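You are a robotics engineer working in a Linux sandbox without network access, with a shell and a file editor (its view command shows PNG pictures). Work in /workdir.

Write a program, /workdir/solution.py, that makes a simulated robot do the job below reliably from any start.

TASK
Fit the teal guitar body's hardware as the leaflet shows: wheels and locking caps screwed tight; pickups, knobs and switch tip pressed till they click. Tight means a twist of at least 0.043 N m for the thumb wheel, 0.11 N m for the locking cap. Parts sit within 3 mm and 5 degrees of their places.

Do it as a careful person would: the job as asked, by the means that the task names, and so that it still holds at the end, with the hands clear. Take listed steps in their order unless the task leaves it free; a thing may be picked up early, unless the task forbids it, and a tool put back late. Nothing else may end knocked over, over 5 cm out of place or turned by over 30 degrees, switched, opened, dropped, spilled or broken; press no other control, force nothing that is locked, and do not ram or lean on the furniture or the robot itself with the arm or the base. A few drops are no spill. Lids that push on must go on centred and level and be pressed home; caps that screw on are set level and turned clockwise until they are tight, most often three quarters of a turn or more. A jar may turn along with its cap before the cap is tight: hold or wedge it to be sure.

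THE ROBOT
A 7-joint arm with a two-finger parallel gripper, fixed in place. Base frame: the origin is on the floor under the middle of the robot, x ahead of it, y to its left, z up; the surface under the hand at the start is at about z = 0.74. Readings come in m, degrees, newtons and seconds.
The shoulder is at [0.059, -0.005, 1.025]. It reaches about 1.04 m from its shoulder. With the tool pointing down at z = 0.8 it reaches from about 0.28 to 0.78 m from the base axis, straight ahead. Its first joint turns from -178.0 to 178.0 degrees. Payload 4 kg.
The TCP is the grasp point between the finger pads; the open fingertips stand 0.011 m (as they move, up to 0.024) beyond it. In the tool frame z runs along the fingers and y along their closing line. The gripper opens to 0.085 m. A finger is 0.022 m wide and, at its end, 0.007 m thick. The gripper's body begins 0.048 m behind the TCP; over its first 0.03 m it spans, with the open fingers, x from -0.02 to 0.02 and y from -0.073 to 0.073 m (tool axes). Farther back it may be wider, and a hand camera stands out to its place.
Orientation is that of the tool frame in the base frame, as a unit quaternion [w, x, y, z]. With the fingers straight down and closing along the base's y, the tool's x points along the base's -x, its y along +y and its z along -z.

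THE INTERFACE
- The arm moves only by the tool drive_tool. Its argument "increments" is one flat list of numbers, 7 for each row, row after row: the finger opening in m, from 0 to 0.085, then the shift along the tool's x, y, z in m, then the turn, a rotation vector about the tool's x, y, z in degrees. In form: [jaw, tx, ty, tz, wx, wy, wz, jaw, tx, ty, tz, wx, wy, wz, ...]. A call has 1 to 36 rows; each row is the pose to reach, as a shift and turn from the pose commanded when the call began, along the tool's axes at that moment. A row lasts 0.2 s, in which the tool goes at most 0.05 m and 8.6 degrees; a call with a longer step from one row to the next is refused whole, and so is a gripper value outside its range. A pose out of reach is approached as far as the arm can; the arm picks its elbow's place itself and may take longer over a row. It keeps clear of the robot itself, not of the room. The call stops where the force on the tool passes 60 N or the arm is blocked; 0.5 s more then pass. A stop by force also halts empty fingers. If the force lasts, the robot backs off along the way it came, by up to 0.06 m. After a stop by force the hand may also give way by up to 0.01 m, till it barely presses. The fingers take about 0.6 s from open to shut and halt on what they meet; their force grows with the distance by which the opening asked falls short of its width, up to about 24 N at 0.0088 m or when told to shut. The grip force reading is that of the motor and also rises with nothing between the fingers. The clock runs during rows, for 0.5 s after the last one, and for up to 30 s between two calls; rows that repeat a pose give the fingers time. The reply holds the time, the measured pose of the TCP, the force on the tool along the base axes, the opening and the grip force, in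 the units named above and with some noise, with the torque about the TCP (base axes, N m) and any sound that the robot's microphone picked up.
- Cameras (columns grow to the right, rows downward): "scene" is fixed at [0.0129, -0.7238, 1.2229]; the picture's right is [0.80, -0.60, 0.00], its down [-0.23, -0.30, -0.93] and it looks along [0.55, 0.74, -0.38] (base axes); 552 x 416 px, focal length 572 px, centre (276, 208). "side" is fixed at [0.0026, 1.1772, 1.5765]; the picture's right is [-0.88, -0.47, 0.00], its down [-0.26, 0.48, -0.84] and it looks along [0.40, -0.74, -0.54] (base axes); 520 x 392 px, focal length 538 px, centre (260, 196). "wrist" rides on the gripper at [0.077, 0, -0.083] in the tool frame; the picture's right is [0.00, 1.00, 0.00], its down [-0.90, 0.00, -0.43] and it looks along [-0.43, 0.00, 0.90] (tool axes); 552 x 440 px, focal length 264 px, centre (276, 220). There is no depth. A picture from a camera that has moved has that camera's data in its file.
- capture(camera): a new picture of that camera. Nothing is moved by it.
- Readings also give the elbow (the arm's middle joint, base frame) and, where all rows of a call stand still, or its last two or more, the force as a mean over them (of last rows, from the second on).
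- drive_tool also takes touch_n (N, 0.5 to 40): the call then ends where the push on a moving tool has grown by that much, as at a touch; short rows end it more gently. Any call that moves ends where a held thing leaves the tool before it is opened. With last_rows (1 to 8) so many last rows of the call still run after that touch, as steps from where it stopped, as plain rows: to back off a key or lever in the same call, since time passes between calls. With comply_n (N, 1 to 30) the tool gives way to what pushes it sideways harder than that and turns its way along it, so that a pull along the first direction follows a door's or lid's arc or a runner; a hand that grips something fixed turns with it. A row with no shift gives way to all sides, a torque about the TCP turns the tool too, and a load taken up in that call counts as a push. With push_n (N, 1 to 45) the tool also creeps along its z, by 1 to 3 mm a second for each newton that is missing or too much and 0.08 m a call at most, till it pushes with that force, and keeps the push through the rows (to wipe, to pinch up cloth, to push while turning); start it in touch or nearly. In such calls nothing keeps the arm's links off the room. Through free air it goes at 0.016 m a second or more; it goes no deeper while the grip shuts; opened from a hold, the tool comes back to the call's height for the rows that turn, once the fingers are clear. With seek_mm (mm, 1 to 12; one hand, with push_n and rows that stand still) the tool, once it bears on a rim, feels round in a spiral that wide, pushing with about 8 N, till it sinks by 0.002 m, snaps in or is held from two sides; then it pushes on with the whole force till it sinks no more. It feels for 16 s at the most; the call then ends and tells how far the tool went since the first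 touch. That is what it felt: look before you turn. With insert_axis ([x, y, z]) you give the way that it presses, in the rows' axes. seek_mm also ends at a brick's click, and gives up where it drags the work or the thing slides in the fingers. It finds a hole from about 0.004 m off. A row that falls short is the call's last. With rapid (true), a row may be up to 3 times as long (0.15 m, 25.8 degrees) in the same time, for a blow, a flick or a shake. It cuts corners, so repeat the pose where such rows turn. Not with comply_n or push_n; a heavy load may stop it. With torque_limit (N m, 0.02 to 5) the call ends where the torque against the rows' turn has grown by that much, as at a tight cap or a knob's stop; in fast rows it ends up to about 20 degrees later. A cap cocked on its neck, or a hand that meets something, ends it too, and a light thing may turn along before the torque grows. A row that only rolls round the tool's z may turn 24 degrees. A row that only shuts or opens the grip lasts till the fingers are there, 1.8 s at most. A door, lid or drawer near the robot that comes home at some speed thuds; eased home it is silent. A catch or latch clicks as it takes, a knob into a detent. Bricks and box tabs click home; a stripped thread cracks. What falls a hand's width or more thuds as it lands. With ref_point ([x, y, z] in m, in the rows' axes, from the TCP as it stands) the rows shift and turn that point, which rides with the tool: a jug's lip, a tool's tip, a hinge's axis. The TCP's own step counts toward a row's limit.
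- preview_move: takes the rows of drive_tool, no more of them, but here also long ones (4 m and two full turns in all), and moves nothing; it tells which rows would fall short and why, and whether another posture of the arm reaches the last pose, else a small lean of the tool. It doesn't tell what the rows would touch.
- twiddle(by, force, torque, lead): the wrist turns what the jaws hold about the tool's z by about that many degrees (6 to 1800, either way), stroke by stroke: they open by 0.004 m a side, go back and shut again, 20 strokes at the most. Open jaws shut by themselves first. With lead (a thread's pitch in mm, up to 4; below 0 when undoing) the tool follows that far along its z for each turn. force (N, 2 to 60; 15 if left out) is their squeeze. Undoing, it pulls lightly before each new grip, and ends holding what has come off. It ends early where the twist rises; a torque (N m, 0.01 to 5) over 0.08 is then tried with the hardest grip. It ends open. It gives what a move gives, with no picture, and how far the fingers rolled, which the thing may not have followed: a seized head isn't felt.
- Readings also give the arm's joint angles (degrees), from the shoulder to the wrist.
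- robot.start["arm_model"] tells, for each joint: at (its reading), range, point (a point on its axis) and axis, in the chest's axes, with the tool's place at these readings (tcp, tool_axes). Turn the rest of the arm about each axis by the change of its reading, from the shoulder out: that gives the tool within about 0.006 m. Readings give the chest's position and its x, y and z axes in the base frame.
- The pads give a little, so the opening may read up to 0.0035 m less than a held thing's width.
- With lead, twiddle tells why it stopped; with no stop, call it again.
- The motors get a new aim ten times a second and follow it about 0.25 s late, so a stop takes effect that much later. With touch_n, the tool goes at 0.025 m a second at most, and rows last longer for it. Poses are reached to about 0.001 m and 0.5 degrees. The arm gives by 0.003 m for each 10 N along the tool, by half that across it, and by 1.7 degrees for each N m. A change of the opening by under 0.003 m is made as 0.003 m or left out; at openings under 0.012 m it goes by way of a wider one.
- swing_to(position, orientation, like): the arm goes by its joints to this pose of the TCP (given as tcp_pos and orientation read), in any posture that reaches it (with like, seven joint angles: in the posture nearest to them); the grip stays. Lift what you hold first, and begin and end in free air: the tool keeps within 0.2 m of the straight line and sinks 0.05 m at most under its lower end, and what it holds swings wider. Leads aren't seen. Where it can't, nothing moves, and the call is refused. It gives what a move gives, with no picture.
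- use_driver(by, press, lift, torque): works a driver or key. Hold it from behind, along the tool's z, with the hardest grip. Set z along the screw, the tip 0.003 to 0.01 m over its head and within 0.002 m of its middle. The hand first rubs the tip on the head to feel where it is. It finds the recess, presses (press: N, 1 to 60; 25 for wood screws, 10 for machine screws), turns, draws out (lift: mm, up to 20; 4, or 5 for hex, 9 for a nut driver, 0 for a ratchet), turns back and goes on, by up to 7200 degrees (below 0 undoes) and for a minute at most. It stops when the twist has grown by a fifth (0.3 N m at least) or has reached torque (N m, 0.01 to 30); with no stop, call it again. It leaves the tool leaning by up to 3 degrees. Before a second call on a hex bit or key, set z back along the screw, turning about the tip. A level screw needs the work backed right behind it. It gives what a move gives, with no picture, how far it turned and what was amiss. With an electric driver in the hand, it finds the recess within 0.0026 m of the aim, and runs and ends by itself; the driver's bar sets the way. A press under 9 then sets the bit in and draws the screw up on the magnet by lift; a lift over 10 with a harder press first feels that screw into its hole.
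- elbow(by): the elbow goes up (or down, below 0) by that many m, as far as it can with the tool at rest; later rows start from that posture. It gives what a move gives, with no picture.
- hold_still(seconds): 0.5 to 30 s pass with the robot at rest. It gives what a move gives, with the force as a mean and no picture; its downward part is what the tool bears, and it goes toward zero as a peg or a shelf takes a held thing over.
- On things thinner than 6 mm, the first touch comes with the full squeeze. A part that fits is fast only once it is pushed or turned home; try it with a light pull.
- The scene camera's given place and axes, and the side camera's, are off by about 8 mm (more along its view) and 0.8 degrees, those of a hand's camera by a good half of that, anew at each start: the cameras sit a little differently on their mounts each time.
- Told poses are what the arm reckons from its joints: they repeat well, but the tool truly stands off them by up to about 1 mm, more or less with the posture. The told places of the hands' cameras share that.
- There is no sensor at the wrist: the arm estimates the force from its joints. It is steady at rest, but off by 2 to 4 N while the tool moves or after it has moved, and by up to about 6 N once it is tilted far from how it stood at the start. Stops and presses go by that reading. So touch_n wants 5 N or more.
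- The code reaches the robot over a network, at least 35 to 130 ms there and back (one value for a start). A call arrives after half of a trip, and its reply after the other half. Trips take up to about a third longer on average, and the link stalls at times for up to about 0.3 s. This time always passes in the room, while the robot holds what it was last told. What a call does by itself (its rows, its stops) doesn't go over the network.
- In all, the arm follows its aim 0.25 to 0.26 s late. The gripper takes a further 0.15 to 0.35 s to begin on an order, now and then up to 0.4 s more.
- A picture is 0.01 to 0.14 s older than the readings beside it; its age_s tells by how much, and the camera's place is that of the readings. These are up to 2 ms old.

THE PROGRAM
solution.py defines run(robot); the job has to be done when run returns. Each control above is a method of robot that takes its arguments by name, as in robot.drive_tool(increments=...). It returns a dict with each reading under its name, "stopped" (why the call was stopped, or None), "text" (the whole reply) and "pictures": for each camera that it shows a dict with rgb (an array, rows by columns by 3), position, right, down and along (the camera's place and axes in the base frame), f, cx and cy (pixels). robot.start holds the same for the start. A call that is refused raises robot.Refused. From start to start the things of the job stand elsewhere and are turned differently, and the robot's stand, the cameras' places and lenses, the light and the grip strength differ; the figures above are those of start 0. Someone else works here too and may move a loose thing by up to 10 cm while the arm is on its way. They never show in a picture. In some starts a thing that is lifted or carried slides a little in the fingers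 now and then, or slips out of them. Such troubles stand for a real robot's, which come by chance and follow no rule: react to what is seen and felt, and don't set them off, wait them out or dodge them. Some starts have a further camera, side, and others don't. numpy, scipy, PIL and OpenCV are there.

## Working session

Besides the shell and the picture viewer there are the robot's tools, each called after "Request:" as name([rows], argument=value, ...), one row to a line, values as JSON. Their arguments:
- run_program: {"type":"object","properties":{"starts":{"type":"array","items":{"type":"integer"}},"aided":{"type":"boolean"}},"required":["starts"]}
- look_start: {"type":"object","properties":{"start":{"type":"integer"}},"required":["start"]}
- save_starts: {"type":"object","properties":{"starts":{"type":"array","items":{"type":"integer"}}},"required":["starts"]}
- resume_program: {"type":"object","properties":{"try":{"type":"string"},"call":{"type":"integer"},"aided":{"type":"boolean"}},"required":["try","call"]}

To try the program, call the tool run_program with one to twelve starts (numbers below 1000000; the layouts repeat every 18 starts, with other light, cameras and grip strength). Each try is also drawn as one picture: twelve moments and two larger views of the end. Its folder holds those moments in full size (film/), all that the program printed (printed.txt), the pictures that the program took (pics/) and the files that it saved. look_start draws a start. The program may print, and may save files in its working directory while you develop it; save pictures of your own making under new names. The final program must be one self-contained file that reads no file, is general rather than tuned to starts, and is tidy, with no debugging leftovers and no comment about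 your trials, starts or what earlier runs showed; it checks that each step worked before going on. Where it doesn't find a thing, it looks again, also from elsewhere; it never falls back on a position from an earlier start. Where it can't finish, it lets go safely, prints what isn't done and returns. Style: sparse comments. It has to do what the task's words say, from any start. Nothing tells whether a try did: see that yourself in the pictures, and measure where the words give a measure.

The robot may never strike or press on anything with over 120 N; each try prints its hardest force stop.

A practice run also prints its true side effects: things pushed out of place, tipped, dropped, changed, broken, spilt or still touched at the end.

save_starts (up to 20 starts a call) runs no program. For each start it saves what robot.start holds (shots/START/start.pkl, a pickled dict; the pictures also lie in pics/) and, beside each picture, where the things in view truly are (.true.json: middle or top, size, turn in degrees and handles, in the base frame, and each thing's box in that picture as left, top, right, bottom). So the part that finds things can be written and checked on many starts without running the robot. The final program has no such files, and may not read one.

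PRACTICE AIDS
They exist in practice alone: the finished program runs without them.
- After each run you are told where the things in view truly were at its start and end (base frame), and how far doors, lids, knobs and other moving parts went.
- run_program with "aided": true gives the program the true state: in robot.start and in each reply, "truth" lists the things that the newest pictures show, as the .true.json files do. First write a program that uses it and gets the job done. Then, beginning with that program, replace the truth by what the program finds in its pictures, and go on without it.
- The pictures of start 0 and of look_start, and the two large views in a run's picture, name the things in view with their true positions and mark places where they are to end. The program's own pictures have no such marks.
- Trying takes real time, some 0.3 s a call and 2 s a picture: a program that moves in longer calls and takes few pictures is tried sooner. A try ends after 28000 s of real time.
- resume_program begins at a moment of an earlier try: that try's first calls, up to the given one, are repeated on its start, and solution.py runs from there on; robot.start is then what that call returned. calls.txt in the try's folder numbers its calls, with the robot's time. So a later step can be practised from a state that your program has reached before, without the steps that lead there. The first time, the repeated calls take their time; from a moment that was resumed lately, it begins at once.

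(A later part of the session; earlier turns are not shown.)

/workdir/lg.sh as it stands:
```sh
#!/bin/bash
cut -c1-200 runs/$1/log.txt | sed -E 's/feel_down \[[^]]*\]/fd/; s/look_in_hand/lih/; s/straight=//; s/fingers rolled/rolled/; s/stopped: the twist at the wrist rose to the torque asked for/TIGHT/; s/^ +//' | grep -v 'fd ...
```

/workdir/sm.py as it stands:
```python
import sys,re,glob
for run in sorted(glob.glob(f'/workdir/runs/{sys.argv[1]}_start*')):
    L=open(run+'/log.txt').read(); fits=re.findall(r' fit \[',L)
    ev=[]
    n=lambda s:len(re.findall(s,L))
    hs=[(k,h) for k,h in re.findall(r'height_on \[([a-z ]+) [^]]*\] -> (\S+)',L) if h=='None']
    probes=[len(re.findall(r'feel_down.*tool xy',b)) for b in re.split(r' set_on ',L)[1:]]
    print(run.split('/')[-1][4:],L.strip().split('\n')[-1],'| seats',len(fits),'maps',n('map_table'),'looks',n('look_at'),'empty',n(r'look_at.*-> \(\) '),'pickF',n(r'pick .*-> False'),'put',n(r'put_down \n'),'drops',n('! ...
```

```bash
cd /workdir && python3 sm.py 017 && wc -l src/*.py && ./lg.sh 017_start121 | head -150
```

```text
start121 END 704 188 1272.1 1120 | seats 3 maps 1 looks 28 empty 0 pickF 8 put 9 drops 0 recover 1 ontop 0 hNone [] probes 2 | Stopped: the saddle bridge could not be picked up. Not fitted: saddle bridge, stop tailpiece, locking cap, locking cap, black pickup, cream pickup, vo
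start56 END 1001 232 1816.8 1722 | seats 13 maps 1 looks 22 empty 0 pickF 0 put 9 drops 1 recover 1 ontop 0 hNone [] probes 24 | 
start57 END 1058 242 1862.0 1780 | seats 13 maps 2 looks 25 empty 8 pickF 0 put 4 drops 0 recover 0 ontop 0 hNone [] probes 19 | 
start59 END 2959 337 3949.9 4180 | seats 12 maps 2 looks 36 empty 2 pickF 1 put 22 drops 0 recover 1 ontop 0 hNone [] probes 24 | Stopped: the tone knob would not go home. Not fitted: tone knob, switch tip.
start60 END 773 193 1561.9 1568 | seats 13 maps 1 looks 16 empty 0 pickF 0 put 3 drops 0 recover 0 ontop 0 hNone [] probes 12 | 
start61 END 2041 556 3278.7 3146 | seats 13 maps 5 looks 88 empty 73 pickF 0 put 3 drops 0 recover 0 ontop 0 hNone [] probes 21 | 
start62 END 900 228 1645.9 1582 | seats 13 maps 2 looks 20 empty 1 pickF 1 put 4 drops 1 recover 1 ontop 0 hNone [] probes 11 | 
start63 END 1117 208 1961.8 1880 | seats 13 maps 1 looks 19 empty 0 pickF 0 put 6 drops 0 recover 0 ontop 0 hNone [] probes 24 | 
start64 END 904 228 1680.2 1599 | seats 13 maps 2 looks 19 empty 1 pickF 0 put 4 drops 1 recover 1 ontop 0 hNone [] probes 9 | 
start66 END 1057 264 1972.6 1827 | seats 13 maps 2 looks 23 empty 2 pickF 2 put 7 drops 0 recover 0 ontop 0 hNone [] probes 9 | 
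start68 END 1238 270 2113.9 1970 | seats 13 maps 2 looks 25 empty 1 pickF 0 put 10 drops 1 recover 1 ontop 0 hNone [] probes 24 | 
start69 END 1905 514 3166.0 2897 | seats 13 maps 4 looks 82 empty 65 pickF 0 put 4 drops 0 recover 0 ontop 0 hNone [] probes 24 | 
  185 src/a_core.py
  233 src/b_body.py
  159 src/c_table.py
   67 src/d_hand.py
  165 src/e_parts.py
  175 src/f_match.py
  151 src/g_grasp.py
  172 src/h_work.py
  306 src/i_fit.py
 1613 total
c0 p0 search _
c0 p0 rise  -> None 
c0 p0 map_table  -> None (None, '[0.596, 0.0312, 0.7813]', [1.3, -1.8, -8.3, -4.7, 6.2, -0.3])
c78 p25 look_at [0.5955, 0.493, 0.751] 0.0000 -> (<thumb wheel [0.5968, 0.4956, 0.7432] T0 s0.91>) 
c90 p29 look_at [0.63, 0.391, 0.751] 0.0000 -> (<thumb wheel [0.63, 0.3932, 0.7523] T0 s0.86>) 
c102 p33 look_at [0.492, -0.3815, 0.751] 0.0000 -> (<volume knob [0.4898, -0.385, 0.7465] T0 s0.86>) 
c114 p37 look_at [0.588, -0.431, 0.751] 0.0000 -> (<volume knob [0.5849, -0.4392, 0.7464] T0 s0.86>) 
c126 p41 look_at [0.642, -0.2915, 0.751] 0.0000 -> (<locking cap [0.6424, -0.2911, 0.7552] T0 s0.90>) 
c138 p45 look_at [0.4995, 0.448, 0.751] 0.0000 -> (<tone knob [0.4958, 0.4584, 0.7465] T0 s0.85> <saddle bridge [0.4487, 0.4296, 0.7463] T88 s0.73>) 
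c162 p53 look_at [0.4695, -0.3245, 0.751] 0.0000 -> (<locking cap [0.4686, -0.324, 0.7553] T0 s0.82>) 
c174 p57 look_at [0.5565, 0.394, 0.751] 0.0000 -> (<tone knob [0.5611, 0.3973, 0.7553] T0 s0.82>) 
c186 p61 look_at [0.627, -0.2555, 0.751] 0.0000 -> (<switch tip [0.6258, -0.2523, 0.7547] T87 s0.80>) 
c210 p69 look_at [0.7605, -0.275, 0.751] 0.0000 -> (<cream pickup [0.7959, -0.2457, 0.7549] T0 s0.68>) 
c222 p73 look_at [0.5115, 0.349, 0.751] 0.0000 -> (<black pickup [0.5291, 0.3089, 0.7645] T0 s0.73>) 
c234 p77 look_at [0.5385, -0.1985, 0.751] 0.0000 -> (<stop tailpiece [0.5235, -0.1905, 0.7489] T90 s0.72>) 
c258 p85 fit [thumb wheel -48,37]
c258 p85 fetch thumb wheel
c258 p85 rise  -> None 
c260 p85 pick <thumb wheel [0.63, 0.3932, 0.7523] T0 s0.86> G(True tilt0 yaw28 jaw0.035 off[0.0, 0.0, 21.5]) -> True w0.0207 j[32.0, 70.0, -9.0, 38.0, 9.0, 73.0, -10.0]
c266 p86 set_on [thumb wheel -48,37]
c266 p86 lih  -> (V 0.0000 0.7903) 
c269 p87 lih  -> (V -0.0003 0.8505) 
c272 p88 fd -> 0.0175 tool xy [0.2 0.3] h 19.2 F[0.6, 0.8, 2.5]
c275 p88 fd -> 0.0025 tool xy [-0.6 -0.4] h 4.2 F[0.1, 0.8, 3.0]
c277 p88 screw [thumb wheel -48,37] 0.0047
! twiddle  [0.633, 0.0795, 0.8113] 0.0316 [-1.1, 1.4, 1.7] ['rolled: 910.0']
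! twiddle  [0.6319, 0.0803, 0.8115] 0.0313 [-0.5, 1.6, 1.6] ['rolled: 144.0', 'TIGHT']
! twiddle  [0.632, 0.0805, 0.8115] 0.0313 [-0.7, 0.6, 0.1] ['rolled: 2.0', 'TIGHT']
c285 p88 height_on [thumb wheel -48,37] -> 0.0029 (0.8966 [-0.2, -0.1, 0.6] 1.1138)
c297 p92 fit [thumb wheel -48,-37]
c297 p92 fetch thumb wheel
c297 p92 rise  -> None 
c299 p92 pick <thumb wheel [0.5968, 0.4956, 0.7432] T0 s0.91> G(False tilt10 yaw45 jaw0.035 off[-8.1, 0.0, 21.8]) -> True w0.0207 j[39.0, 68.0, -11.0, 44.0, 11.0, 59.0, -2.0]
c305 p93 put_down 
c306 p93 fd -> 0.0043 
c309 p93 look_at [0.6096, 0.3342, 0.7523] -> (<thumb wheel [0.61, 0.3339, 0.7528] T0 s0.87>) 
c321 p97 pick <thumb wheel [0.61, 0.3339, 0.7528] T0 s0.87> G(True tilt0 yaw33 jaw0.035 off[0.0, 0.0, 21.5]) -> True w0.0207 j[30.0, 61.0, -4.0, 57.0, 4.0, 62.0, -0.0]
c327 p98 set_on [thumb wheel -48,-37]
c327 p98 lih  -> (V 0.0002 0.7537) 
c330 p99 lih  -> (V 0.0005 0.7572) 
c333 p100 fd -> 0.0174 tool xy [0.2 0.2] h 19.1 F[-0.7, 0.9, 1.1]
c336 p100 fd -> 0.0033 tool xy [-0.8 -0.2] h 5.0 F[1.1, 2.0, 2.2]
c338 p100 screw [thumb wheel -48,-37] 0.0047
! twiddle  [0.5581, 0.0792, 0.8116] 0.0316 [-0.6, 2.0, -0.4] ['rolled: 920.0']
! twiddle  [0.5576, 0.0796, 0.8112] 0.0316 [-0.4, 1.0, 0.1] ['rolled: 144.0', 'TIGHT']
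! twiddle  [0.5575, 0.0796, 0.8114] 0.0316 [-0.8, 0.4, 1.6] ['rolled: 2.0', 'TIGHT']
c346 p100 height_on [thumb wheel -48,-37] -> 0.0029 (0.9147 [0.3, 0.0, 0.6] 0.4603)
c358 p104 fit [saddle bridge -48,0]
c358 p104 fetch saddle bridge
c358 p104 pick <saddle bridge [0.4487, 0.4296, 0.7463] T88 s0.73> G(False tilt2 yaw-4 jaw0.023 off[43.0, -1.9, 26.3]) -> True w0.0092 j[54.0, 49.0, 6.0, 85.0, -8.0, 45.0, -48.0]
c364 p105 put_down 
c365 p105 fd -> 0.0043 
c369 p105 rise  -> None 
c371 p105 look_at [0.4929, 0.4958, 0.7486] -> (<saddle bridge [0.4922, 0.4896, 0.7457] T0 s0.77>) 
c387 p110 fd 0.0040 7 -> 0.0066 
c383 p109 pick <saddle bridge [0.4922, 0.4896, 0.7457] T0 s0.77> G(True tilt0 yaw-3 jaw0.02 off[0.0, 0.0, 19.9]) -> False w0.0204 j[53.0, 60.0, 12.0, 54.0, -11.0, 67.0, -45.0]
c389 p110 look_at [0.4922, 0.4896, 0.7457] -> (<saddle bridge [0.4922, 0.4896, 0.7458] T0 s0.76>) 
c405 p115 fd 0.0040 7 -> 0.0061 
c401 p114 pick <saddle bridge [0.4922, 0.4896, 0.7458] T0 s0.76> G(True tilt0 yaw178 jaw0.02 off[0.0, 0.0, 19.9]) -> False w0.0201 j[39.0, 63.0, -27.0, 53.0, 25.0, 69.0, 116.0]
c407 p115 rise  -> None 
c409 p115 look_at [0.4922, 0.4896, 0.7458] -> (<saddle bridge [0.4921, 0.4896, 0.7458] T0 s0.77>) 
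c425 p120 fd 0.0040 7 -> 0.0062 
c421 p119 pick <saddle bridge [0.4921, 0.4896, 0.7458] T0 s0.77> G(True tilt0 yaw-3 jaw0.02 off[0.0, 0.0, 19.9]) -> False w0.0204 j[51.0, 60.0, 8.0, 53.0, -7.0, 67.0, -48.0]
c427 p120 look_at [0.4921, 0.4896, 0.7458] -> (<saddle bridge [0.4921, 0.4895, 0.7455] T0 s0.77>) 
c443 p125 fd 0.0040 7 -> 0.0066 
c439 p124 pick <saddle bridge [0.4921, 0.4895, 0.7455] T0 s0.77> G(True tilt0 yaw177 jaw0.02 off[0.0, 0.0, 19.9]) -> False w0.0201 j[37.0, 64.0, -31.0, 52.0, 29.0, 70.0, 115.0]
c445 p125 rise  -> None 
c447 p125 look_at [0.4921, 0.4895, 0.7455] -> (<saddle bridge [0.4922, 0.4895, 0.7459] T0 s0.77>) 
c459 p129 pick <saddle bridge [0.4922, 0.4895, 0.7459] T0 s0.77> G(False tilt50 yaw-3 jaw0.028 off[5.7, 0.0, 35.9]) -> True w0.0139 j[98.0, 70.0, 48.0, 90.0, 15.0, 22.0, -96.0]
c465 p130 put_down 
c466 p130 fd -> 0.0047 
c469 p130 rise  -> None 
c471 p130 look_at [0.4918, 0.4957, 0.7461] -> (<saddle bridge [0.4921, 0.4955, 0.7458] T0 s0.76>) 
c487 p135 fd 0.0040 7 -> 0.0056 
c483 p134 pick <saddle bridge [0.4921, 0.4955, 0.7458] T0 s0.76> G(True tilt0 yaw1 jaw0.026 off[0.0, 0.0, 19.9]) -> False w0.0258 j[52.0, 61.0, 7.0, 52.0, -7.0, 68.0, -45.0]
c489 p135 look_at [0.4921, 0.4955, 0.7458] -> (<saddle bridge [0.492, 0.4955, 0.7458] T0 s0.76>) 
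c505 p140 fd 0.0040 7 -> 0.0051 
c501 p139 pick <saddle bridge [0.492, 0.4955, 0.7458] T0 s0.76> G(False tilt28 yaw-179 jaw0.026 off[7.5, 0.0, 20.3]) -> False w0.0269 j[54.0, 53.0, -12.0, 79.0, 50.0, 45.0, 85.0]
c507 p140 look_at [0.492, 0.4955, 0.7458] -> (<saddle bridge [0.4923, 0.4954, 0.7457] T0 s0.76>) 
c535 p149 fd 0.0040 7 -> 0.0050 
c531 p148 pick <saddle bridge [0.4923, 0.4954, 0.7457] T0 s0.76> G(False tilt28 yaw1 jaw0.026 off[-7.5, 0.0, 20.3]) -> False w0.0255 j[72.0, 57.0, 22.0, 80.0, 11.0, 32.0, -70.0]
c536 p149 look_at [0.4923, 0.4954, 0.7457] -> (<saddle bridge [0.4922, 0.4954, 0.7458] T0 s0.78>) 
c565 p158 fd 0.0040 7 -> 0.0059 
c560 p157 pick <saddle bridge [0.4922, 0.4954, 0.7458] T0 s0.78> G(True tilt0 yaw-179 jaw0.026 off[0.0, 0.0, 19.9]) -> False w0.0265 j[38.0, 64.0, -32.0, 51.0, 30.0, 71.0, 117.0]
c567 p158 rise  -> None 
c569 p158 look_at [0.4922, 0.4954, 0.7458] -> (<saddle bridge [0.4921, 0.4955, 0.7457] T0 s0.77>) 
c581 p162 pick <saddle bridge [0.4921, 0.4955, 0.7457] T0 s0.77> G(False tilt10 yaw26 jaw0.039 off[-23.5, 0.0, 16.7]) -> True w0.0139 j[53.0, 58.0, 8.0, 65.0, -3.0, 48.0, -22.0]
c587 p163 put_down 
c588 p163 fd -> 0.0043 
c591 p163 look_at [0.6361, 0.3162, 0.7547] -> (<saddle bridge [0.637, 0.316, 0.7547] T0 s0.78>) 
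c607 p168 fd 0.0040 7 -> -0.0011 
c603 p167 pick <saddle bridge [0.637, 0.316, 0.7547] T0 s0.78> G(False tilt10 yaw25 jaw0.039 off[3.8, 0.0, 20.2]) -> True w0.0139 j[30.0, 73.0, 8.0, 29.0, -7.0, 88.0, -1.0]
c609 p168 put_down 
c610 p168 fd -> 0.0044 
c613 p168 look_at [0.6359, 0.3162, 0.7548] -> (<saddle bridge [0.6368, 0.3157, 0.7546] T0 s0.79>) 
c625 p172 pick <saddle bridge [0.6368, 0.3157, 0.7546] T0 s0.79> G(False tilt10 yaw25 jaw0.039 off[3.8, 0.0, 20.2]) -> True w0.0139 j[30.0, 73.0, 6.0, 28.0, -6.0, 88.0, -1.0]
c631 p173 put_down 
c632 p173 fd -> 0.0044 
c635 p173 look_at [0.6368, 0.3163, 0.7547] -> (<saddle bridge [0.6344, 0.316, 0.7546] T0 s0.78>) 
c647 p177 pick <saddle bridge [0.6344, 0.316, 0.7546] T0 s0.78> G(False tilt10 yaw25 jaw0.039 off[3.8, 0.0, 20.2]) -> True w0.0139 j[30.0, 73.0, 6.0, 29.0, -6.0, 88.0, -2.0]
c653 p178 put_down 
c654 p178 fd -> 0.0045 
c657 p178 look_at [0.6361, 0.3157, 0.7548] -> (<saddle bridge [0.6377, 0.3152, 0.7547] T0 s0.79>) 
c673 p183 fd 0.0040 7 -> -0.0011 
c669 p182 pick <saddle bridge [0.6377, 0.3152, 0.7547] T0 s0.79> G(False tilt10 yaw25 jaw0.039 off[3.8, 0.0, 20.2]) -> True w0.0139 j[29.0, 74.0, 4.0, 28.0, -4.0, 89.0, -2.0]
c675 p183 put_down 
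c676 p183 fd -> 0.0042 
c679 p183 look_at [0.6358, 0.3159, 0.7545] -> (<saddle bridge [0.637, 0.3157, 0.7546] T0 s0.79>) 
c691 p187 pick <saddle bridge [0.637, 0.3157, 0.7546] T0 s0.79> G(False tilt10 yaw25 jaw0.039 off[3.8, 0.0, 20.2]) -> True w0.0139 j[29.0, 74.0, 2.0, 28.0, -3.0, 88.0, -3.0]
c697 p188 put_down 
c698 p188 fd -> 0.0042 
fetch RAISED Unfinished the saddle bridge could not be picked up
fit RAISED Unfinished the saddle bridge could not be picked up
c701 p188 recover 
c702 p188 rise  -> None 
END 704 188 1272.1 1120
```

```bash
cd /workdir && cat src/i_fit.py
```

```text
# ---------------------------------------------------------------- fitting

class Seat:
    """A part's place on the body. Heights of its underside: on the rim, slipped on, and home (mm)."""

    def __init__(self, kind, x, y, rim, loose, home, twist=None, push=None):
        self.kind, self.shape, self.x, self.y = kind, KINDS[kind][0], x, y
        self.rim, self.loose, self.home = MM * rim, MM * loose, MM * home
        self.twist, self.push = twist, push

    def pose(self, body, height=None):
        height = self.home if height is None else height
        return body.at(self.x, self.y) + (height + self.shape.height / 2) * UP, body.R


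# In the leaflet's order.
SEATS = [*(Seat("thumb wheel", -48, y, 20, 4.7, 2.3, twist=0.06) for y in (37, -37)),
         Seat("saddle bridge", -48, 0, 20, 10.5, 10.5),
         Seat("stop tailpiece", -96, 0, 24, 4.2, 4.2),
         *(Seat("locking cap", -96, y, 24, 19.3, 16.2, twist=0.15) for y in (41, -41)),
         Seat("black pickup", 0, 0, 0, -16, -17, push=26),
         Seat("cream pickup", 92, 0, 0, -16, -17, push=26),
         *(Seat("volume knob", x, y, 10, 4.5, 3.1, push=18) for x, y in ((-38, -90), (-70, -130))),
         *(Seat("tone knob", x, y, 10, 4.5, 3.1, push=18) for x, y in ((-100, -87), (-134, -121))),
         Seat("switch tip", *SWITCH, 18, 14.7, 7.8, push=18)]


class Fitter(Bench):
    def __init__(self, robot):
        super().__init__(robot)
        self.last, self.doubted = None, np.zeros(3)

    def forget(self, part):
        self.parts.remove(part)
        self.last = part.p

    def held_pose(self):
        return self.arm.p + self.arm.R @ self.grasp.offset, self.arm.R @ self.grasp.axes

    def look_in_hand(self):
        """A picture, with how far along the tool's x it shows the held part off its place, and how clearly."""
        view, shape = self.shot(), self.held.shape
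        view.hand = self.arm.p, self.arm.R, self.arm.width
        p, R = self.held_pose()
        if shape.round:
            R = self.arm.R * (-1, 1, -1)
        else:
            R = R * np.sign(R[:, 0] @ self.arm.R[:, 1]) ** np.array([1, 1, 0])
        stiffness = (100, 2000, 5000) if shape.round else (2000, 100, 5000)
        q, S = refine([view], shape, p, R, stiffness=stiffness + (300,) * 3)
        return view, (q - p) @ self.arm.R[:, 0], evidence([view], shape, q, S)[0]

    def feel_down(self, p, step=0.002, force=5):
        """Moves to a point until something is touched; returns how far short it ended."""
        self.arm.move(p, step=step, touch_n=force)
        if self.held and self.arm.width < self.grasp.width - 0.005 or "left the tool" in (self.arm.stopped or ""):
            raise Trouble("the part slipped out")
        return self.arm.p[2] - p[2]

    def pick(self, part, grasp):
        arm = self.arm
        away = unit(UP - grasp.R[2, 1] * grasp.R[:, 1])
        arm.jaw = grasp.jaw
        self.travel(grasp.p + 0.035 * away, grasp.R)
        view = self.shot()
        view.hand, view.scene = (arm.p, arm.R, arm.width), self.heights(part)
        p, R = refine([view], part.shape, part.p, part.R, (3, 2, 1.5), (500, 500, 2000, 100, 100, 100))
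        there = norm(p - part.p) < 0.002 and evidence([view], part.shape, p, R)[0] > part.shape.sure - 0.1
        if not there and norm(part.p - self.doubted) > 0.0015:
            self.doubted = part.p
            self.forget(part)
            return False
        part.tried.append(grasp.R)
        self.go(arm.path([(grasp.p + 0.018 * away, grasp.R)]))
        short = self.feel_down(grasp.p, 0.004, 7)
        if arm.stopped:
            arm.move(arm.p + (0.001 if short < 0.003 else 0.03) * away)
        if short < 0.003:
            arm.grip(0)
            if abs(arm.width - grasp.width) < (0.002 if grasp.straight else 0.005):
                grasp.offset = grasp.offset + (grasp.p - arm.p) @ arm.R * (1, 0, 1)
                self.held, self.grasp = part, grasp
                return True
            arm.grip(grasp.jaw)
            arm.move(arm.aim_p + 0.03 * away)
        self.forget(part)
        return False

    def release(self):
        """Opens the jaws and draws the hand back."""
        arm, part = self.arm, self.held
        rolled = abs(arm.R[2, 1]) > 0.3
        part.place(*self.held_pose())
        self.held = None
        if rolled:
            arm.move(arm.p + 0.001 * UP)
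        arm.grip(arm.width + (0.0045 if rolled else 0.01))
        arm.move(arm.aim_p + 0.03 * (-arm.R[:, 2] if rolled else UP), step=0.004 if rolled else 0.01)

    def put_down(self):
        """Sets the held part down on a free place, upright if the grasp allows it."""
        part, table = self.held, self.table
        busy = (table.odd > 0.04) | (table.clutter > 0) | grown(~table.top, 0.04)
        rest = plan_rest(part.shape, self.grasp, self.heights(), busy, self.arm.p)
        if rest is None:
            raise Trouble("there is no free place to put the part down")
        p, R = rest
        self.travel(p + 0.012 * UP, R)
        self.feel_down(p - 0.005 * UP)
        self.release()
        self.forget(part)

    def fetch(self, kind):
        """Ends holding a part of this kind upright and from above; first stands it up if need be."""
        tried = []
        for _ in range(16):
            if abs(self.arm.joints[2]) > 25:
                self.rise()
            if self.last is not None:
                near, self.last = self.last, None
                if not self.look_at(near) and not self.loose(kind):
                    self.search(lambda: self.loose(kind), near)
            if not self.loose(kind):
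                self.search(lambda: self.loose(kind))
            if not self.loose(kind):
                raise Unfinished(f"no {kind} was found")
            plans = [(part, plan_grasp(part, self.heights(part), tried)) for part in self.loose(kind)]
            part, grasp = max(plans, key=lambda plan: (plan[1] is not None, plan[1] and plan[1].straight, plan[0].score))
            if grasp is None:
                raise Unfinished(f"the {kind} cannot be gripped")
            if not self.pick(part, grasp):
                tried += part.tried
            elif grasp.straight:
                return
            else:
                self.put_down()
        raise Unfinished(f"the {kind} could not be picked up")

    def hand_over(self, seat, height, offset):
        """The tool pose that has the part over its seat, turned so that the hand has room."""
        p, R = seat.pose(self.body, height)
        heights, hand = cv2.dilate(self.heights(), disc(0.003)), hand_points(seat.shape.width + 0.012)
        low = seat.pose(self.body)[0] + offset[2] * UP
        yaws = azimuth(p) + np.arange(-90, 91, 15) if seat.shape.round else heading(R[:, 0]) + np.array([-90, 90])
        yaw = min(yaws, key=lambda yaw: abs(wrap(yaw - azimuth(p))) / 1e5
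                  - min(clearance(heights, low, tool_axes(yaw), hand), 0) * seat.shape.round)
        return p - tool_axes(yaw) @ offset, tool_axes(yaw)

    def set_on(self, seat):
        """Carries the held part to its seat and feels it on; False if it had to be put down again."""
        arm, grasp = self.arm, self.grasp
        _, before, clear = self.look_in_hand()
        self.travel(*self.hand_over(seat, seat.rim + 0.012, grasp.offset))
        view, after, still = self.look_in_hand()
        if abs(arm.width - grasp.width) > 0.002 or abs(after - before) > 0.0013 or still < min(0.75 * clear, 0.55):
            self.put_down()
            return False
        self.held.place(*self.held_pose())
        if not self.measure_body([view], (6, 3, 2, 2)):
            self.put_down()
            self.search()
            return False
        self.seen = (before + after) / 2
        grasp.offset = grasp.offset + (self.seen / 2, 0, 0)
        rim, R = self.hand_over(seat, seat.rim, grasp.offset)
        offsets = MM * np.mgrid[-3:3.1:0.25, -3:3.1:0.25].reshape(2, -1).T
        belief = np.exp(-0.5 * norm(offsets @ R[:2, :2] / (0.0012, 0.0009), axis=1) ** 2)
        reach = norm(offsets[:, None] - offsets, axis=-1) < 0.0007
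        arm.clicked = False
        for _ in range(24):
            aim = rim + np.r_[offsets[(reach @ belief).argmax()], 0]
            self.go(arm.path([(aim + 0.003 * UP, R)]))
            self.feel_down(aim + (seat.loose - seat.rim - 0.003) * UP)
            if arm.p[2] < rim[2] - min(0.005, 0.55 * (seat.rim - seat.loose)):
                return True
            belief *= 1 - 0.9 * np.exp(-(norm(offsets - (arm.p - rim)[:2], axis=1) / 0.0007) ** 4)
            self.go(arm.path([(arm.p + 0.003 * UP, R)]))
        self.put_down()
        return False

    def press(self, force):
        for force in (force, force + 5):
            for _ in range(2):
                if not self.arm.clicked:
                    self.arm.drive([(self.arm.aim_p, self.arm.aim_R)] * 5, push_n=force)
        return self.arm.clicked

    def press_on_top(self, seat, height):
        """Presses a part that is on its seat with the shut fingertips."""
        arm = self.arm
        top, R = self.hand_over(seat, height, (tip_length(0) + seat.shape.height / 2) * UP)
        arm.jaw = 0.0
        self.travel(top + 0.012 * UP, R)
        self.feel_down(top - 0.004 * UP)
        self.press(seat.push + 10)
        arm.move(arm.p + 0.03 * UP)

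    def screw(self, seat, height):
        """Turns a part that is on its thread until it is tight."""
        arm, shape = self.arm, seat.shape
        p, R = self.hand_over(seat, height, (tip_length(shape.width) + shape.grip[0]) * UP)
        arm.jaw = shape.width + 0.01
        if norm(p - arm.p) > 0.02:
            self.travel(p + 0.02 * UP, R)
        self.go(arm.path([(np.r_[p[:2], arm.aim_p[2]], R)]))
        self.feel_down(p, 0.004, 7)
        for _ in range(4):
            text = arm.read(self.robot.twiddle(by=1200, force=15, torque=seat.twist, lead=0.8))["text"]
            if "stopped" in text:
                break
        tight = "twist at the wrist rose" in text
        if tight:
            arm.read(self.robot.twiddle(by=25, force=15, torque=1.5 * seat.twist, lead=0.8))
        arm.grip(shape.width + 0.012)
        arm.move(arm.p + 0.035 * UP)
        unwound = arm.joints[6]
        arm.drive([(arm.aim_p, turn(UP, -a) @ arm.aim_R) for a in np.linspace(0, unwound, 11)[1:]])
        return tight

    def height_on(self, seat):
        """The height at which a part sits level on its seat, or None if none does."""
        shape = seat.shape
        views = self.close_ups(seat.pose(self.body)[0], shape.reach)
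        part = Part(seat.kind, *seat.pose(self.body))
        self.parts.append(part)
        measured = self.measure_body(views, (5, 3, 2))
        self.parts.remove(part)
        if not measured:
            self.search()
            return None
        for view in views:
            view.scene = cv2.erode(self.heights(), disc(0.003))
        fits = [refine(views, shape, *seat.pose(self.body, height))
                for height in np.arange(seat.home, seat.loose + 0.004, 0.003)]
        p, R = max(fits, key=lambda fit: evidence(views, shape, *fit)[0])
        home = seat.pose(self.body)[0]
        self.fitinfo = (evidence(views, shape, p, R)[0], ((p - home) / MM).round(1), angle_between(R[:, 2], UP))
        if evidence(views, shape, p, R)[0] > shape.sure - 0.06 and norm((p - home)[:2]) < 0.002 and angle_between(R[:, 2], UP) < 5:
            return seat.home + p[2] - home[2]
        return None

    def fit(self, seat):
        arm, height, fast = self.arm, None, False
        for _ in range(14):
            try:
                if height is None:
                    self.fetch(seat.kind)
                    if not self.set_on(seat):
                        continue
                    part, height = self.held, seat.loose
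                    fast = self.press(seat.push) if seat.push else not seat.twist
                    if seat.twist:
                        self.held = None
                        arm.grip(arm.width + 0.01)
                    else:
                        self.release()
                    self.parts.remove(part)
                    if seat.twist:
                        fast = self.screw(seat, height)
                elif seat.twist:
                    fast = self.screw(seat, height)
                elif seat.push:
                    self.press_on_top(seat, height)
                    fast = True
                height = self.height_on(seat)
                if height is None or not (seat.twist or seat.push) and abs(height - seat.home) > 0.0018:
                    height, self.last = None, seat.pose(self.body)[0]
                elif fast and abs(height - seat.home) < 0.0018:
                    self.parts.append(Part(seat.kind, *seat.pose(self.body)))
                    self.parts[-1].seat = seat
                    return
            except Trouble as trouble:
                self.trouble = trouble
                height = None
                self.recover()
        raise Unfinished(f"the {seat.kind} would not go home")

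    def recover(self):
        """After a stop or a drop: sets down what is still held, and gets the hand clear."""
        arm, part = self.arm, self.held
        if part and arm.width > self.grasp.width - 0.005 and "left the tool" not in (arm.stopped or ""):
            arm.move(arm.p + 0.02 * UP)
            try:
                return self.put_down()
            except Trouble:
                arm.move(np.r_[arm.p[:2], TABLE], step=0.005, touch_n=5)
        if self.held:
            part.place(*self.held_pose())
            part.p[2] = read_map(self.heights(), part.p) + 0.007
            self.held = None
            arm.grip(self.grasp.width + 0.01)
            self.forget(part)
        arm.move(arm.p + 0.04 * UP)


def run(robot):
    fitter, left = Fitter(robot), list(SEATS)
    try:
        fitter.search(lambda: all(len(fitter.loose(kind)) >= count for kind, (_, _, count) in KINDS.items()))
        while left:
            fitter.fit(left[0])
            left.pop(0)
    except (Trouble, Unfinished, robot.Refused) as trouble:
        print(f"Stopped: {trouble}. Not fitted: {', '.join(seat.kind for seat in left)}.")
        fitter.recover()
    fitter.rise()
```

```bash
cd /workdir && cat src/a_core.py src/d_hand.py src/e_parts.py
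```

```text
"""Fits the guitar's hardware in the leaflet's order, seeing with the wrist camera.

Lengths are in metres unless they are multiplied by MM; angles are in degrees.
"""
from itertools import product

import cv2
import numpy as np
from numpy.lib.stride_tricks import sliding_window_view
from numpy.linalg import norm
from scipy import ndimage
from scipy.interpolate import CubicSpline
from scipy.spatial import ConvexHull
from scipy.spatial.transform import Rotation

MM = 0.001
UP = np.array([0.0, 0.0, 1.0])
TABLE = 0.74
CRUISE = 0.87
SHOULDER = np.array([0.06, 0.0, 1.025])
UPPER_ARM, FOREARM, HAND = 0.4208, 0.3143, 0.3095
CAMERA = np.array([0.077, 0.0, -0.083])


class Trouble(Exception):
    """A step did not work, and may be tried again."""


class Unfinished(Exception):
    """The job cannot go on."""


# ---------------------------------------------------------------- geometry

def unit(v):
    return v / np.maximum(norm(v, axis=-1, keepdims=True), 1e-12)


def turn(axis, angle):
    return Rotation.from_rotvec(np.asarray(axis, float) * np.radians(angle)).as_matrix()


def spin(vector):
    return cv2.Rodrigues(np.asarray(vector, float))[0]


def rotvec(R):
    return Rotation.from_matrix(R).as_rotvec()


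def angle_between(a, b):
    return float(np.degrees(np.arccos(np.clip(unit(a) @ unit(b), -1, 1))))


def wrap(angle, period=360):
    return (angle + period / 2) % period - period / 2


def heading(v):
    return float(np.degrees(np.arctan2(v[1], v[0])))


def bearing(angle):
    return np.array([np.cos(np.radians(angle)), np.sin(np.radians(angle)), 0.0])


def azimuth(p):
    return heading(np.asarray(p)[:2] - SHOULDER[:2])


def tool_axes(yaw, tilt=0.0):
    """Fingers down with the camera towards yaw; a tilt swings the fingers that way."""
    return turn(UP, yaw) @ turn([0, -1, 0], tilt) @ np.diag([1.0, -1.0, -1.0])


def tip_length(jaw):
    """How far the fingertips stand beyond the TCP at an opening."""
    return float(np.interp(jaw, [0, 0.012, 0.025, 0.04, 0.06, 0.085],
                           [0.024, 0.0243, 0.0239, 0.0222, 0.0186, 0.011]))


def posture(p, R):
    """Joint angles for a pose with the elbow up, or None if it is out of easy reach."""
    wrist = p - HAND * R[:, 2] - SHOULDER
    d = norm(wrist)
    if not 0.29 < d < 0.722 or wrist[0] < 0.1:
        return None
    j1 = heading(wrist)
    j4 = np.degrees(np.arccos((d * d - UPPER_ARM ** 2 - FOREARM ** 2) / (2 * UPPER_ARM * FOREARM)))
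    j2 = angle_between(wrist, UP) - np.degrees(np.arcsin(FOREARM * np.sin(np.radians(j4)) / d))
    M = (turn(UP, j1) @ turn([0, 1, 0], j2 + j4)).T @ R @ np.diag([-1.0, -1.0, 1.0])
    j6 = np.degrees(np.arccos(np.clip(M[2, 2], -1, 1)))
    j5, j7 = -heading(M[:2, 2]), -heading([-M[2, 0], M[2, 1]])
    if not 14 < j6 < 112 or abs(j5) > 125 or abs(j7) > 150:
        return None
    return [j1, j2, 0.0, j4, j5, j6, j7]


# ---------------------------------------------------------------- the arm

class Arm:
    """Moves the tool to poses in the base frame and keeps the last readings."""

    def __init__(self, robot):
        self.robot = robot
        self.jaw, self.clicked = 0.085, False
        self.read(robot.start)

    def read(self, reply, aim=None):
        self.reply = reply
        w, x, y, z = reply["orientation"]
        self.p = np.array(reply["tcp_pos"], float)
        self.R = Rotation.from_quat([x, y, z, w]).as_matrix()
        self.width = reply["grip_width"]
        self.joints = reply["joint angles"]
        self.stopped = reply["stopped"]
        self.clicked |= any(line.startswith("heard") and ("snap" in line or "click" in line)
                            for line in reply["text"].splitlines())
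        # Rows count from the commanded pose, which the readings only scatter around.
        if aim is None or self.stopped or norm(aim[0] - self.p) > 2.5 * MM:
            self.aim_p, self.aim_R = self.p, self.R
        else:
            self.aim_p = aim[0] + 0.2 * (self.p - aim[0])
            self.aim_R = aim[1] @ spin(0.2 * rotvec(aim[1].T @ self.R))
        return reply

    def row(self, p, R, jaw):
        shift = self.aim_R.T @ (p - self.aim_p)
        return [float(v) for v in (jaw, *shift, *np.degrees(rotvec(self.aim_R.T @ R)))]

    def drive(self, poses, **options):
        for k in range(0, len(poses), 36):
            rows = [v for p, R in poses[k:k + 36] for v in self.row(p, R, self.jaw)]
            reply = self.robot.drive_tool(increments=rows, **options)
            self.read(reply, None if "push_n" in options else poses[k:k + 36][-1])
            if self.stopped:
                break
        return self.reply

    def path(self, goals, step=0.04, swing=8.0, start=None):
        poses, (p0, R0) = [], start or (self.aim_p, self.aim_R)
        for p, R in goals:
            p = np.asarray(p, float)
            n = max(norm(p - p0) / step, np.degrees(norm(rotvec(R0.T @ R))) / swing, 1)
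            poses += between(p0, R0, p, R, int(np.ceil(n)))
            p0, R0 = p, R
        return poses

    def move(self, p=None, R=None, jaw=None, step=0.04, **options):
        if jaw is not None:
            self.jaw = float(np.clip(jaw, 0, 0.085))
        goal = (self.aim_p if p is None else p, self.aim_R if R is None else R)
        return self.drive(self.path([goal], step), **options)

    def grip(self, jaw):
        self.jaw = float(np.clip(jaw, 0, 0.085))
        return self.drive([(self.aim_p, self.aim_R)] * 3)

    def swing(self, p, R):
        x, y, z, w = Rotation.from_matrix(R).as_quat().tolist()
        self.read(self.robot.swing_to(position=[float(v) for v in p], orientation=[w, x, y, z],
                                      like=[float(v) for v in posture(p, R)]))

    def picture(self):
        return self.robot.capture(camera="wrist")["pictures"]["wrist"]


def between(p0, R0, p1, R1, n):
    """Poses from one to another; the turn about the vertical keeps the camera off the robot's side."""
    def split(p, R):
        lean = np.cross(-UP, R[:, 2])
        lean = unit(lean) * np.arctan2(norm(lean), -R[2, 2])
        return lean, azimuth(p) + wrap(heading((spin(-lean) @ R)[:, 0]) - azimuth(p))

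    (lean0, yaw0), (lean1, yaw1) = split(p0, R0), split(p1, R1)
    if abs(wrap(yaw1 - yaw0)) < 30:
        yaw1 = yaw0 + wrap(yaw1 - yaw0)
    n = max(n, int(np.ceil((abs(yaw1 - yaw0) + np.degrees(norm(lean1 - lean0))) / 8.3)))
    return [(p0 + t * (p1 - p0), spin(lean0 + t * (lean1 - lean0)) @ tool_axes(yaw0 + t * (yaw1 - yaw0)))
            for t in np.arange(1, n + 1) / n]


def camera_pose(eye, yaw, tilt):
    R = tool_axes(yaw, tilt)
    return np.asarray(eye, float) - R @ CAMERA, R
# ---------------------------------------------------------------- room for the hand

# A finger's thickness at distances behind its tip, in mm.
FINGER = np.array([(0, 7.5), (17, 7.5), (18, 14), (38, 22), (50, 33), (58, 45)])


def hand_points(jaw):
    """Points on the hand in the tool frame, and the clearance that each needs."""
    points, tip = [], tip_length(jaw) / MM
    for back in (0, 4, 8, 13, 18, 24, 31, 38, 44, 50, 58):
        thick = np.interp(back, *FINGER.T)
        for x in np.linspace(-11, 11, 9 if back < 18 else 5) * (1 if back < 38 else 1.3):
            for out in (0, thick / 2, thick):
                y = min(jaw / MM / 2 + out, 73)
                points += [(x, side * y, tip - back, 0.06 * back) for side in (-1, 1)]
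    knuckle = 64 + 110 * jaw
    points += [(x, y, z, 5) for x in (-20, 20) for y in np.linspace(-knuckle, knuckle, 9) for z in (-55, -78)]
    points += [(x, y, z, 6) for x, z in ((55, -70), (87, -77), (99, -96), (-48, -77)) for y in range(-48, 49, 16)]
    points += [(*circle(47, 12)[k], z, 8) for k in range(12) for z in (-110, -170, -230)]
    points = MM * np.array(points)
    return points[:, :3], points[:, 3]


def behind_fingers(eye, P, p, R, jaw):
    eye, ray = (eye - p) @ R, (P - eye) @ R
    t = (np.linspace(-0.012, 0.012, 7) - eye[0]) / np.minimum(ray[:, :1], -1e-6)
    _, y, z = np.moveaxis(eye + t[..., None] * ray[:, None], -1, 0)
    back, out = (tip_length(jaw) - z) / MM, (np.abs(y) - jaw / 2) / MM
    finger = (back > -1) & (out > -0.6) & (out < np.interp(back, *FINGER.T) + 3)
    return ((t < 1) & (finger | (back > 45))).any(1)


def clearance(heights, p, R, hand):
    P = hand[0] @ R.T + p
    return float((P[:, 2] - read_map(heights, P) - hand[1]).min())


def sees(p, R, P):
    """How far off the picture's best part the points lie with the tool at a pose; below 1 is in view."""
    d = ((P - p) @ R - CAMERA) @ turn([0, 1, 0], -25.5)
    u, v = np.abs(d[:, 1] / d[:, 2]), -d[:, 0] / d[:, 2]
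    below = np.where(u < 0.22, 0.5, 0.08 + np.maximum(u - 0.55, 0) * 0.6)
    return float(np.max([u / 0.95, -v / 0.75, (v + 0.3) / (below + 0.3)])) if d[:, 2].min() > 0 else 9.0


def viewpoints(target, heights, size=0.03, twist=0):
    """Up to four tool poses from which the camera sees a place from different sides."""
    hand, poses, facing = hand_points(0.085), [], azimuth(target)
    around = target + lifted(circle(size, 6))
    for side in (45, 135, 225, 315):
        options = []
        for out, up, penalty in ((0.11, 0.16, 0), (0.07, 0.19, 1), (0.11, 0.24, 2), (0.15, 0.16, 3)):
            for swerve in (0, 25, -25, 50, -50):
                eye = target + out * bearing(facing + side + twist + swerve) + up * UP
                for yaw in (0, 40, -40, 80, -80):
                    for tilt in (0, 15, 30, 45):
                        p, R = camera_pose(eye, facing + yaw, tilt)
                        off = sees(p, R, around)
                        if off < 1:
                            options.append((penalty + abs(swerve) / 40 + abs(yaw) / 200 + off / 2, p, R))
        for _, p, R in sorted(options, key=lambda option: option[0]):
            if (posture(p, R) and p[2] > max(target[2], TABLE + BODY_HEIGHT) + 0.035
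                    and clearance(heights, p, R, hand) > 0.025
                    and all(norm(p + R @ CAMERA - q - S @ CAMERA) > 0.05 for q, S in poses)):
                poses.append((p, R))
                break
    return poses
# ---------------------------------------------------------------- the hardware's shapes

def box(x, y, length, width):
    return rectangle(x, y, length, width) / MM


def bobbin(x, length, radius):
    ring = circle(radius, 16) @ turn(UP, 11.25)[:2, :2].T
    return ring + np.column_stack([np.full(16, x), np.sign(ring[:, 1]) * (length / 2 - radius)])


SIGHTS = unit(np.random.default_rng(0).normal(size=(500, 3)))


def prism(outline, bottom, top, chamfer=0.0):
    """A solid's edge points (place, tangent, the two faces' normals, 1 if only seen in silhouette)."""
    a = lifted(outline)
    b = np.roll(a, -1, 0)
    normals, edges = np.cross(unit(b - a), UP), []

    def steps(length):
        count = max(1, round(length / (3.5 if length < 20 else 7)))
        return (np.arange(count) + 0.5) / count

    for k, n in enumerate(normals):
        for t in steps(norm(b[k] - a[k])):
            for shift, face in ((bottom * UP, -UP), (top * UP - chamfer * n, UP)):
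                edges.append((a[k] + t * (b[k] - a[k]) + shift, np.cross(UP, n), face, n, 0 * UP))
        for t in steps(top - bottom):
            smooth = n @ normals[k - 1] > 0.8
            edges.append((a[k] + (bottom + t * (top - bottom)) * UP, UP, normals[k - 1], n, smooth * UP))
    faces = np.vstack([normals, UP, -UP]), np.r_[(a * normals).sum(1), top, -bottom]
    return np.array(edges), faces, np.vstack([a + bottom * UP, a + top * UP])


def ring(centre, radius, facing):
    facing = np.array(facing, float)
    across = np.cross(facing, (0, 1, 0))
    spokes = circle(1, int(np.clip(3 * radius, 6, 16))) @ np.array([across, np.cross(facing, across)])
    return np.array([(centre + radius * n, np.cross(facing, n), facing, facing, 0 * UP) for n in spokes])


class Shape:
    """Prisms with rings marked on them, given in mm from the underside and kept in m from the middle."""

    def __init__(self, prisms, rings, width, grip, painted=1, sure=0.57, flats=None):
        edges, self.solids, corners = zip(*prisms)
        self.width, self.round, self.sure = width * MM, len(prisms) == 1, sure
        self.painted = sum(map(len, edges[:painted]))
        P, self.T, self.A, self.B, smooth = np.moveaxis(np.vstack([*edges, *rings]), 1, 0)
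        self.smooth = smooth.any(1)
        self.covered = np.array([self.blocked(P, d) & (not self.round) for d in SIGHTS])
        corners = MM * np.vstack(corners)
        self.height = corners[:, 2].max()
        self.P = MM * P - self.height / 2 * UP
        self.hull = corners[ConvexHull(corners).vertices] - self.height / 2 * UP
        self.reach = norm(self.hull, axis=1).max()
        self.grip = MM * np.linspace(*grip, 12) - self.height / 2
        # Where jaws can close from the underside to the top: the thickness there, and places along the part.
        self.flats = (MM * flats[0], MM * np.array(flats[1])) if flats else (self.height, np.zeros(1))

    def blocked(self, P, direction):
        hit = np.zeros(len(P), bool)
        for normals, offsets in self.solids:
            rate = normals @ direction
            t = (offsets - 0.3 - P @ normals.T) / rate
            hit |= np.maximum(t[:, rate < 0].max(1), 0) < t[:, rate > 0].min(1)
        return hit

    def visible(self, p, R, eye):
        """The edge points that show from a place, and how well each can be expected to show."""
        eye = (eye - p) @ R
        a, b = ((eye - self.P) * self.A).sum(1), ((eye - self.P) * self.B).sum(1)
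        shown = np.where(self.smooth, a * b < 0, np.maximum(a, b) > 0.12 * norm(eye))
        shown &= ~self.covered[(SIGHTS @ eye).argmax()]
        lit = np.maximum((a > 0) * (self.A @ R[2]), (b > 0) * (self.B @ R[2]))
        return np.flatnonzero(shown), np.where(lit[shown] > 0.4, 1.0, 0.4)

    def attitudes(self, like=None):
        """Ways to lie on a level surface or, given a rough attitude, also to lean on something."""
        if self.round:
            return [turn(UP, yaw) @ turn([0, 1, 0], tilt) for tilt in range(0, 181, 18)
                    for yaw in np.linspace(0, 360, 1 + int(22 * np.sin(np.radians(tilt))), endpoint=False)]
        rolls = (0, 90, 180, 270)
        yaws, poses = range(0, 180, 6), [(roll, 0) for roll in rolls]
        if like is not None:
            yaws = heading(like[:, 1]) - 90 + np.arange(-16, 17, 4)
            poses += [(roll + lean, 0) for roll in rolls for lean in (-20, 20, 45)]
            poses += [(roll, pitch) for roll in rolls for pitch in (-10, 10)]
            poses += [(roll, pitch) for roll in (0, 180) for pitch in (-30, -20, 20, 30)]
            poses += [(roll, pitch) for roll in (-15, 15) for pitch in (-10, 10)]
        return [turn(UP, yaw) @ turn([1, 0, 0], pitch) @ turn([0, 1, 0], roll)
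                for roll, pitch in poses for yaw in yaws]


def turned_part(radius, height, chamfer, rings, **more):
    rings = [ring(z * UP, r, UP if z else -UP) for z, r in rings]
    return Shape([prism(circle(radius), 0, height, chamfer)], rings, 2 * radius, **more)


def bar(beam, saddles, rings, width, span, height, bore, **more):
    """A beam that merges into an eye at each end."""
    end = beam[2][:, 1].max()
    eyes = [prism(circle(width / 2, 16) + (0, y), 0, height) for y in (-span / 2, span / 2)]
    eyes = [(edges[np.abs(edges[:, 0, 1]) > end + 0.5], *rest) for edges, *rest in eyes]
    beam = (beam[0][np.abs(beam[0][:, 0, 1]) < end - 0.5], *beam[1:])
    bores = [ring((0, y, z), bore, UP if z else -UP) for y in (-span / 2, span / 2) for z in (0, height)]
    return Shape([beam, *saddles, *eyes], rings + bores, width, **more)


STRINGS = 10.4 * (np.arange(6) - 2.5)
WHEEL = turned_part(10.3, 8, 0.1, [(0, 2.5), (8, 2.5)], grip=(1.5, 8))
CAP = turned_part(8.8, 14, 0.8, [(0, 3.3)], grip=(3, 13))
KNOB = turned_part(12.3, 14, 0.75, [(0, 3.3), (14.4, 7)], grip=(3, 13))
TIP = turned_part(5.9, 17, 0.8, [(0, 2.3)], grip=(3, 16))
BRIDGE = bar(prism(box(0, 0, 13.4, 64.5), 0, 8.6), [prism(box(0, y, 5.2, 7.7), 8.6, 12.7) for y in STRINGS],
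             [], 13.7, 74, 8.9, 2.6, grip=(2, 8.6), flats=(8.9, (43, -43)))
TAILPIECE = bar(prism(box(0, 0, 16, 69), 0.8, 11.2), [],
                [ring((9 * x, y, 6), 1.3, (x, 0, 0)) for x in (-1, 1) for y in STRINGS],
                17.6, 82, 11.9, 3.2, grip=(2.5, 10), flats=(12, (0, 20, -20, 40, -40)))
PICKUP = Shape([prism(box(0, 0, 44, 88), 19, 21.5), prism(bobbin(-9, 68, 8.8), 21.5, 30.2),
                prism(bobbin(9, 68, 8.8), 21.5, 30.2), prism(box(0, 0, 37, 69), 0, 19)],
               [ring((x, y, 30.3), 2.2, UP) for x in (-9, 9) for y in STRINGS], 35.7, (23.5, 30),
               painted=3, sure=0.52)

# Ranges of warmth (log of red over blue) and of lightness against the surroundings.
BRASS, CHROME = ((0.5, 9), (0.3, 9)), ((-0.3, 0.5), (0.35, 9))
BLACK, CREAM = ((-0.4, 0.5), (0, 0.72)), ((0, 0.65), (0.78, 9))
KINDS = {"thumb wheel": (WHEEL, BRASS, 2), "saddle bridge": (BRIDGE, CHROME, 1),
         "stop tailpiece": (TAILPIECE, CHROME, 1), "locking cap": (CAP, CHROME, 2),
         "black pickup": (PICKUP, BLACK, 1), "cream pickup": (PICKUP, CREAM, 1),
         "volume knob": (KNOB, BRASS, 2), "tone knob": (KNOB, BLACK, 2), "switch tip": (TIP, CREAM, 1)}


class Part:
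    def __init__(self, kind, p, R, score=1.0):
        self.kind, self.shape, self.score = kind, KINDS[kind][0], score
        self.p, self.R, self.seat, self.tried = p, R, None, []

    def place(self, p, R):
        self.p, self.R = p, R

    @property
    def tilt(self):
        return angle_between(self.R[:, 2], UP)

    @property
    def upright(self):
        return self.R[2, 2] > 0 and np.ptp(self.shape.hull[:, :2] @ self.R[2, :2]) < 0.0025

    def level(self):
        self.R = turn(UP, heading(self.R[:, 1]) - 90)

    def corners(self):
        return self.shape.hull @ self.R.T + self.p

    def distance(self, point):
        """How far a point lies outside the part's outline, seen from above."""
        outline = cv2.convexHull((self.corners()[:, :2] / MM).astype(np.float32))
        return -MM * cv2.pointPolygonTest(outline, (point[0] / MM, point[1] / MM), True)

    def stamp(self, heights):
        corners = self.corners()
        shape = fill(np.zeros_like(heights), corners[ConvexHull(corners[:, :2]).vertices], corners[:, 2].max())
        np.maximum(heights, shape, out=heights)
```

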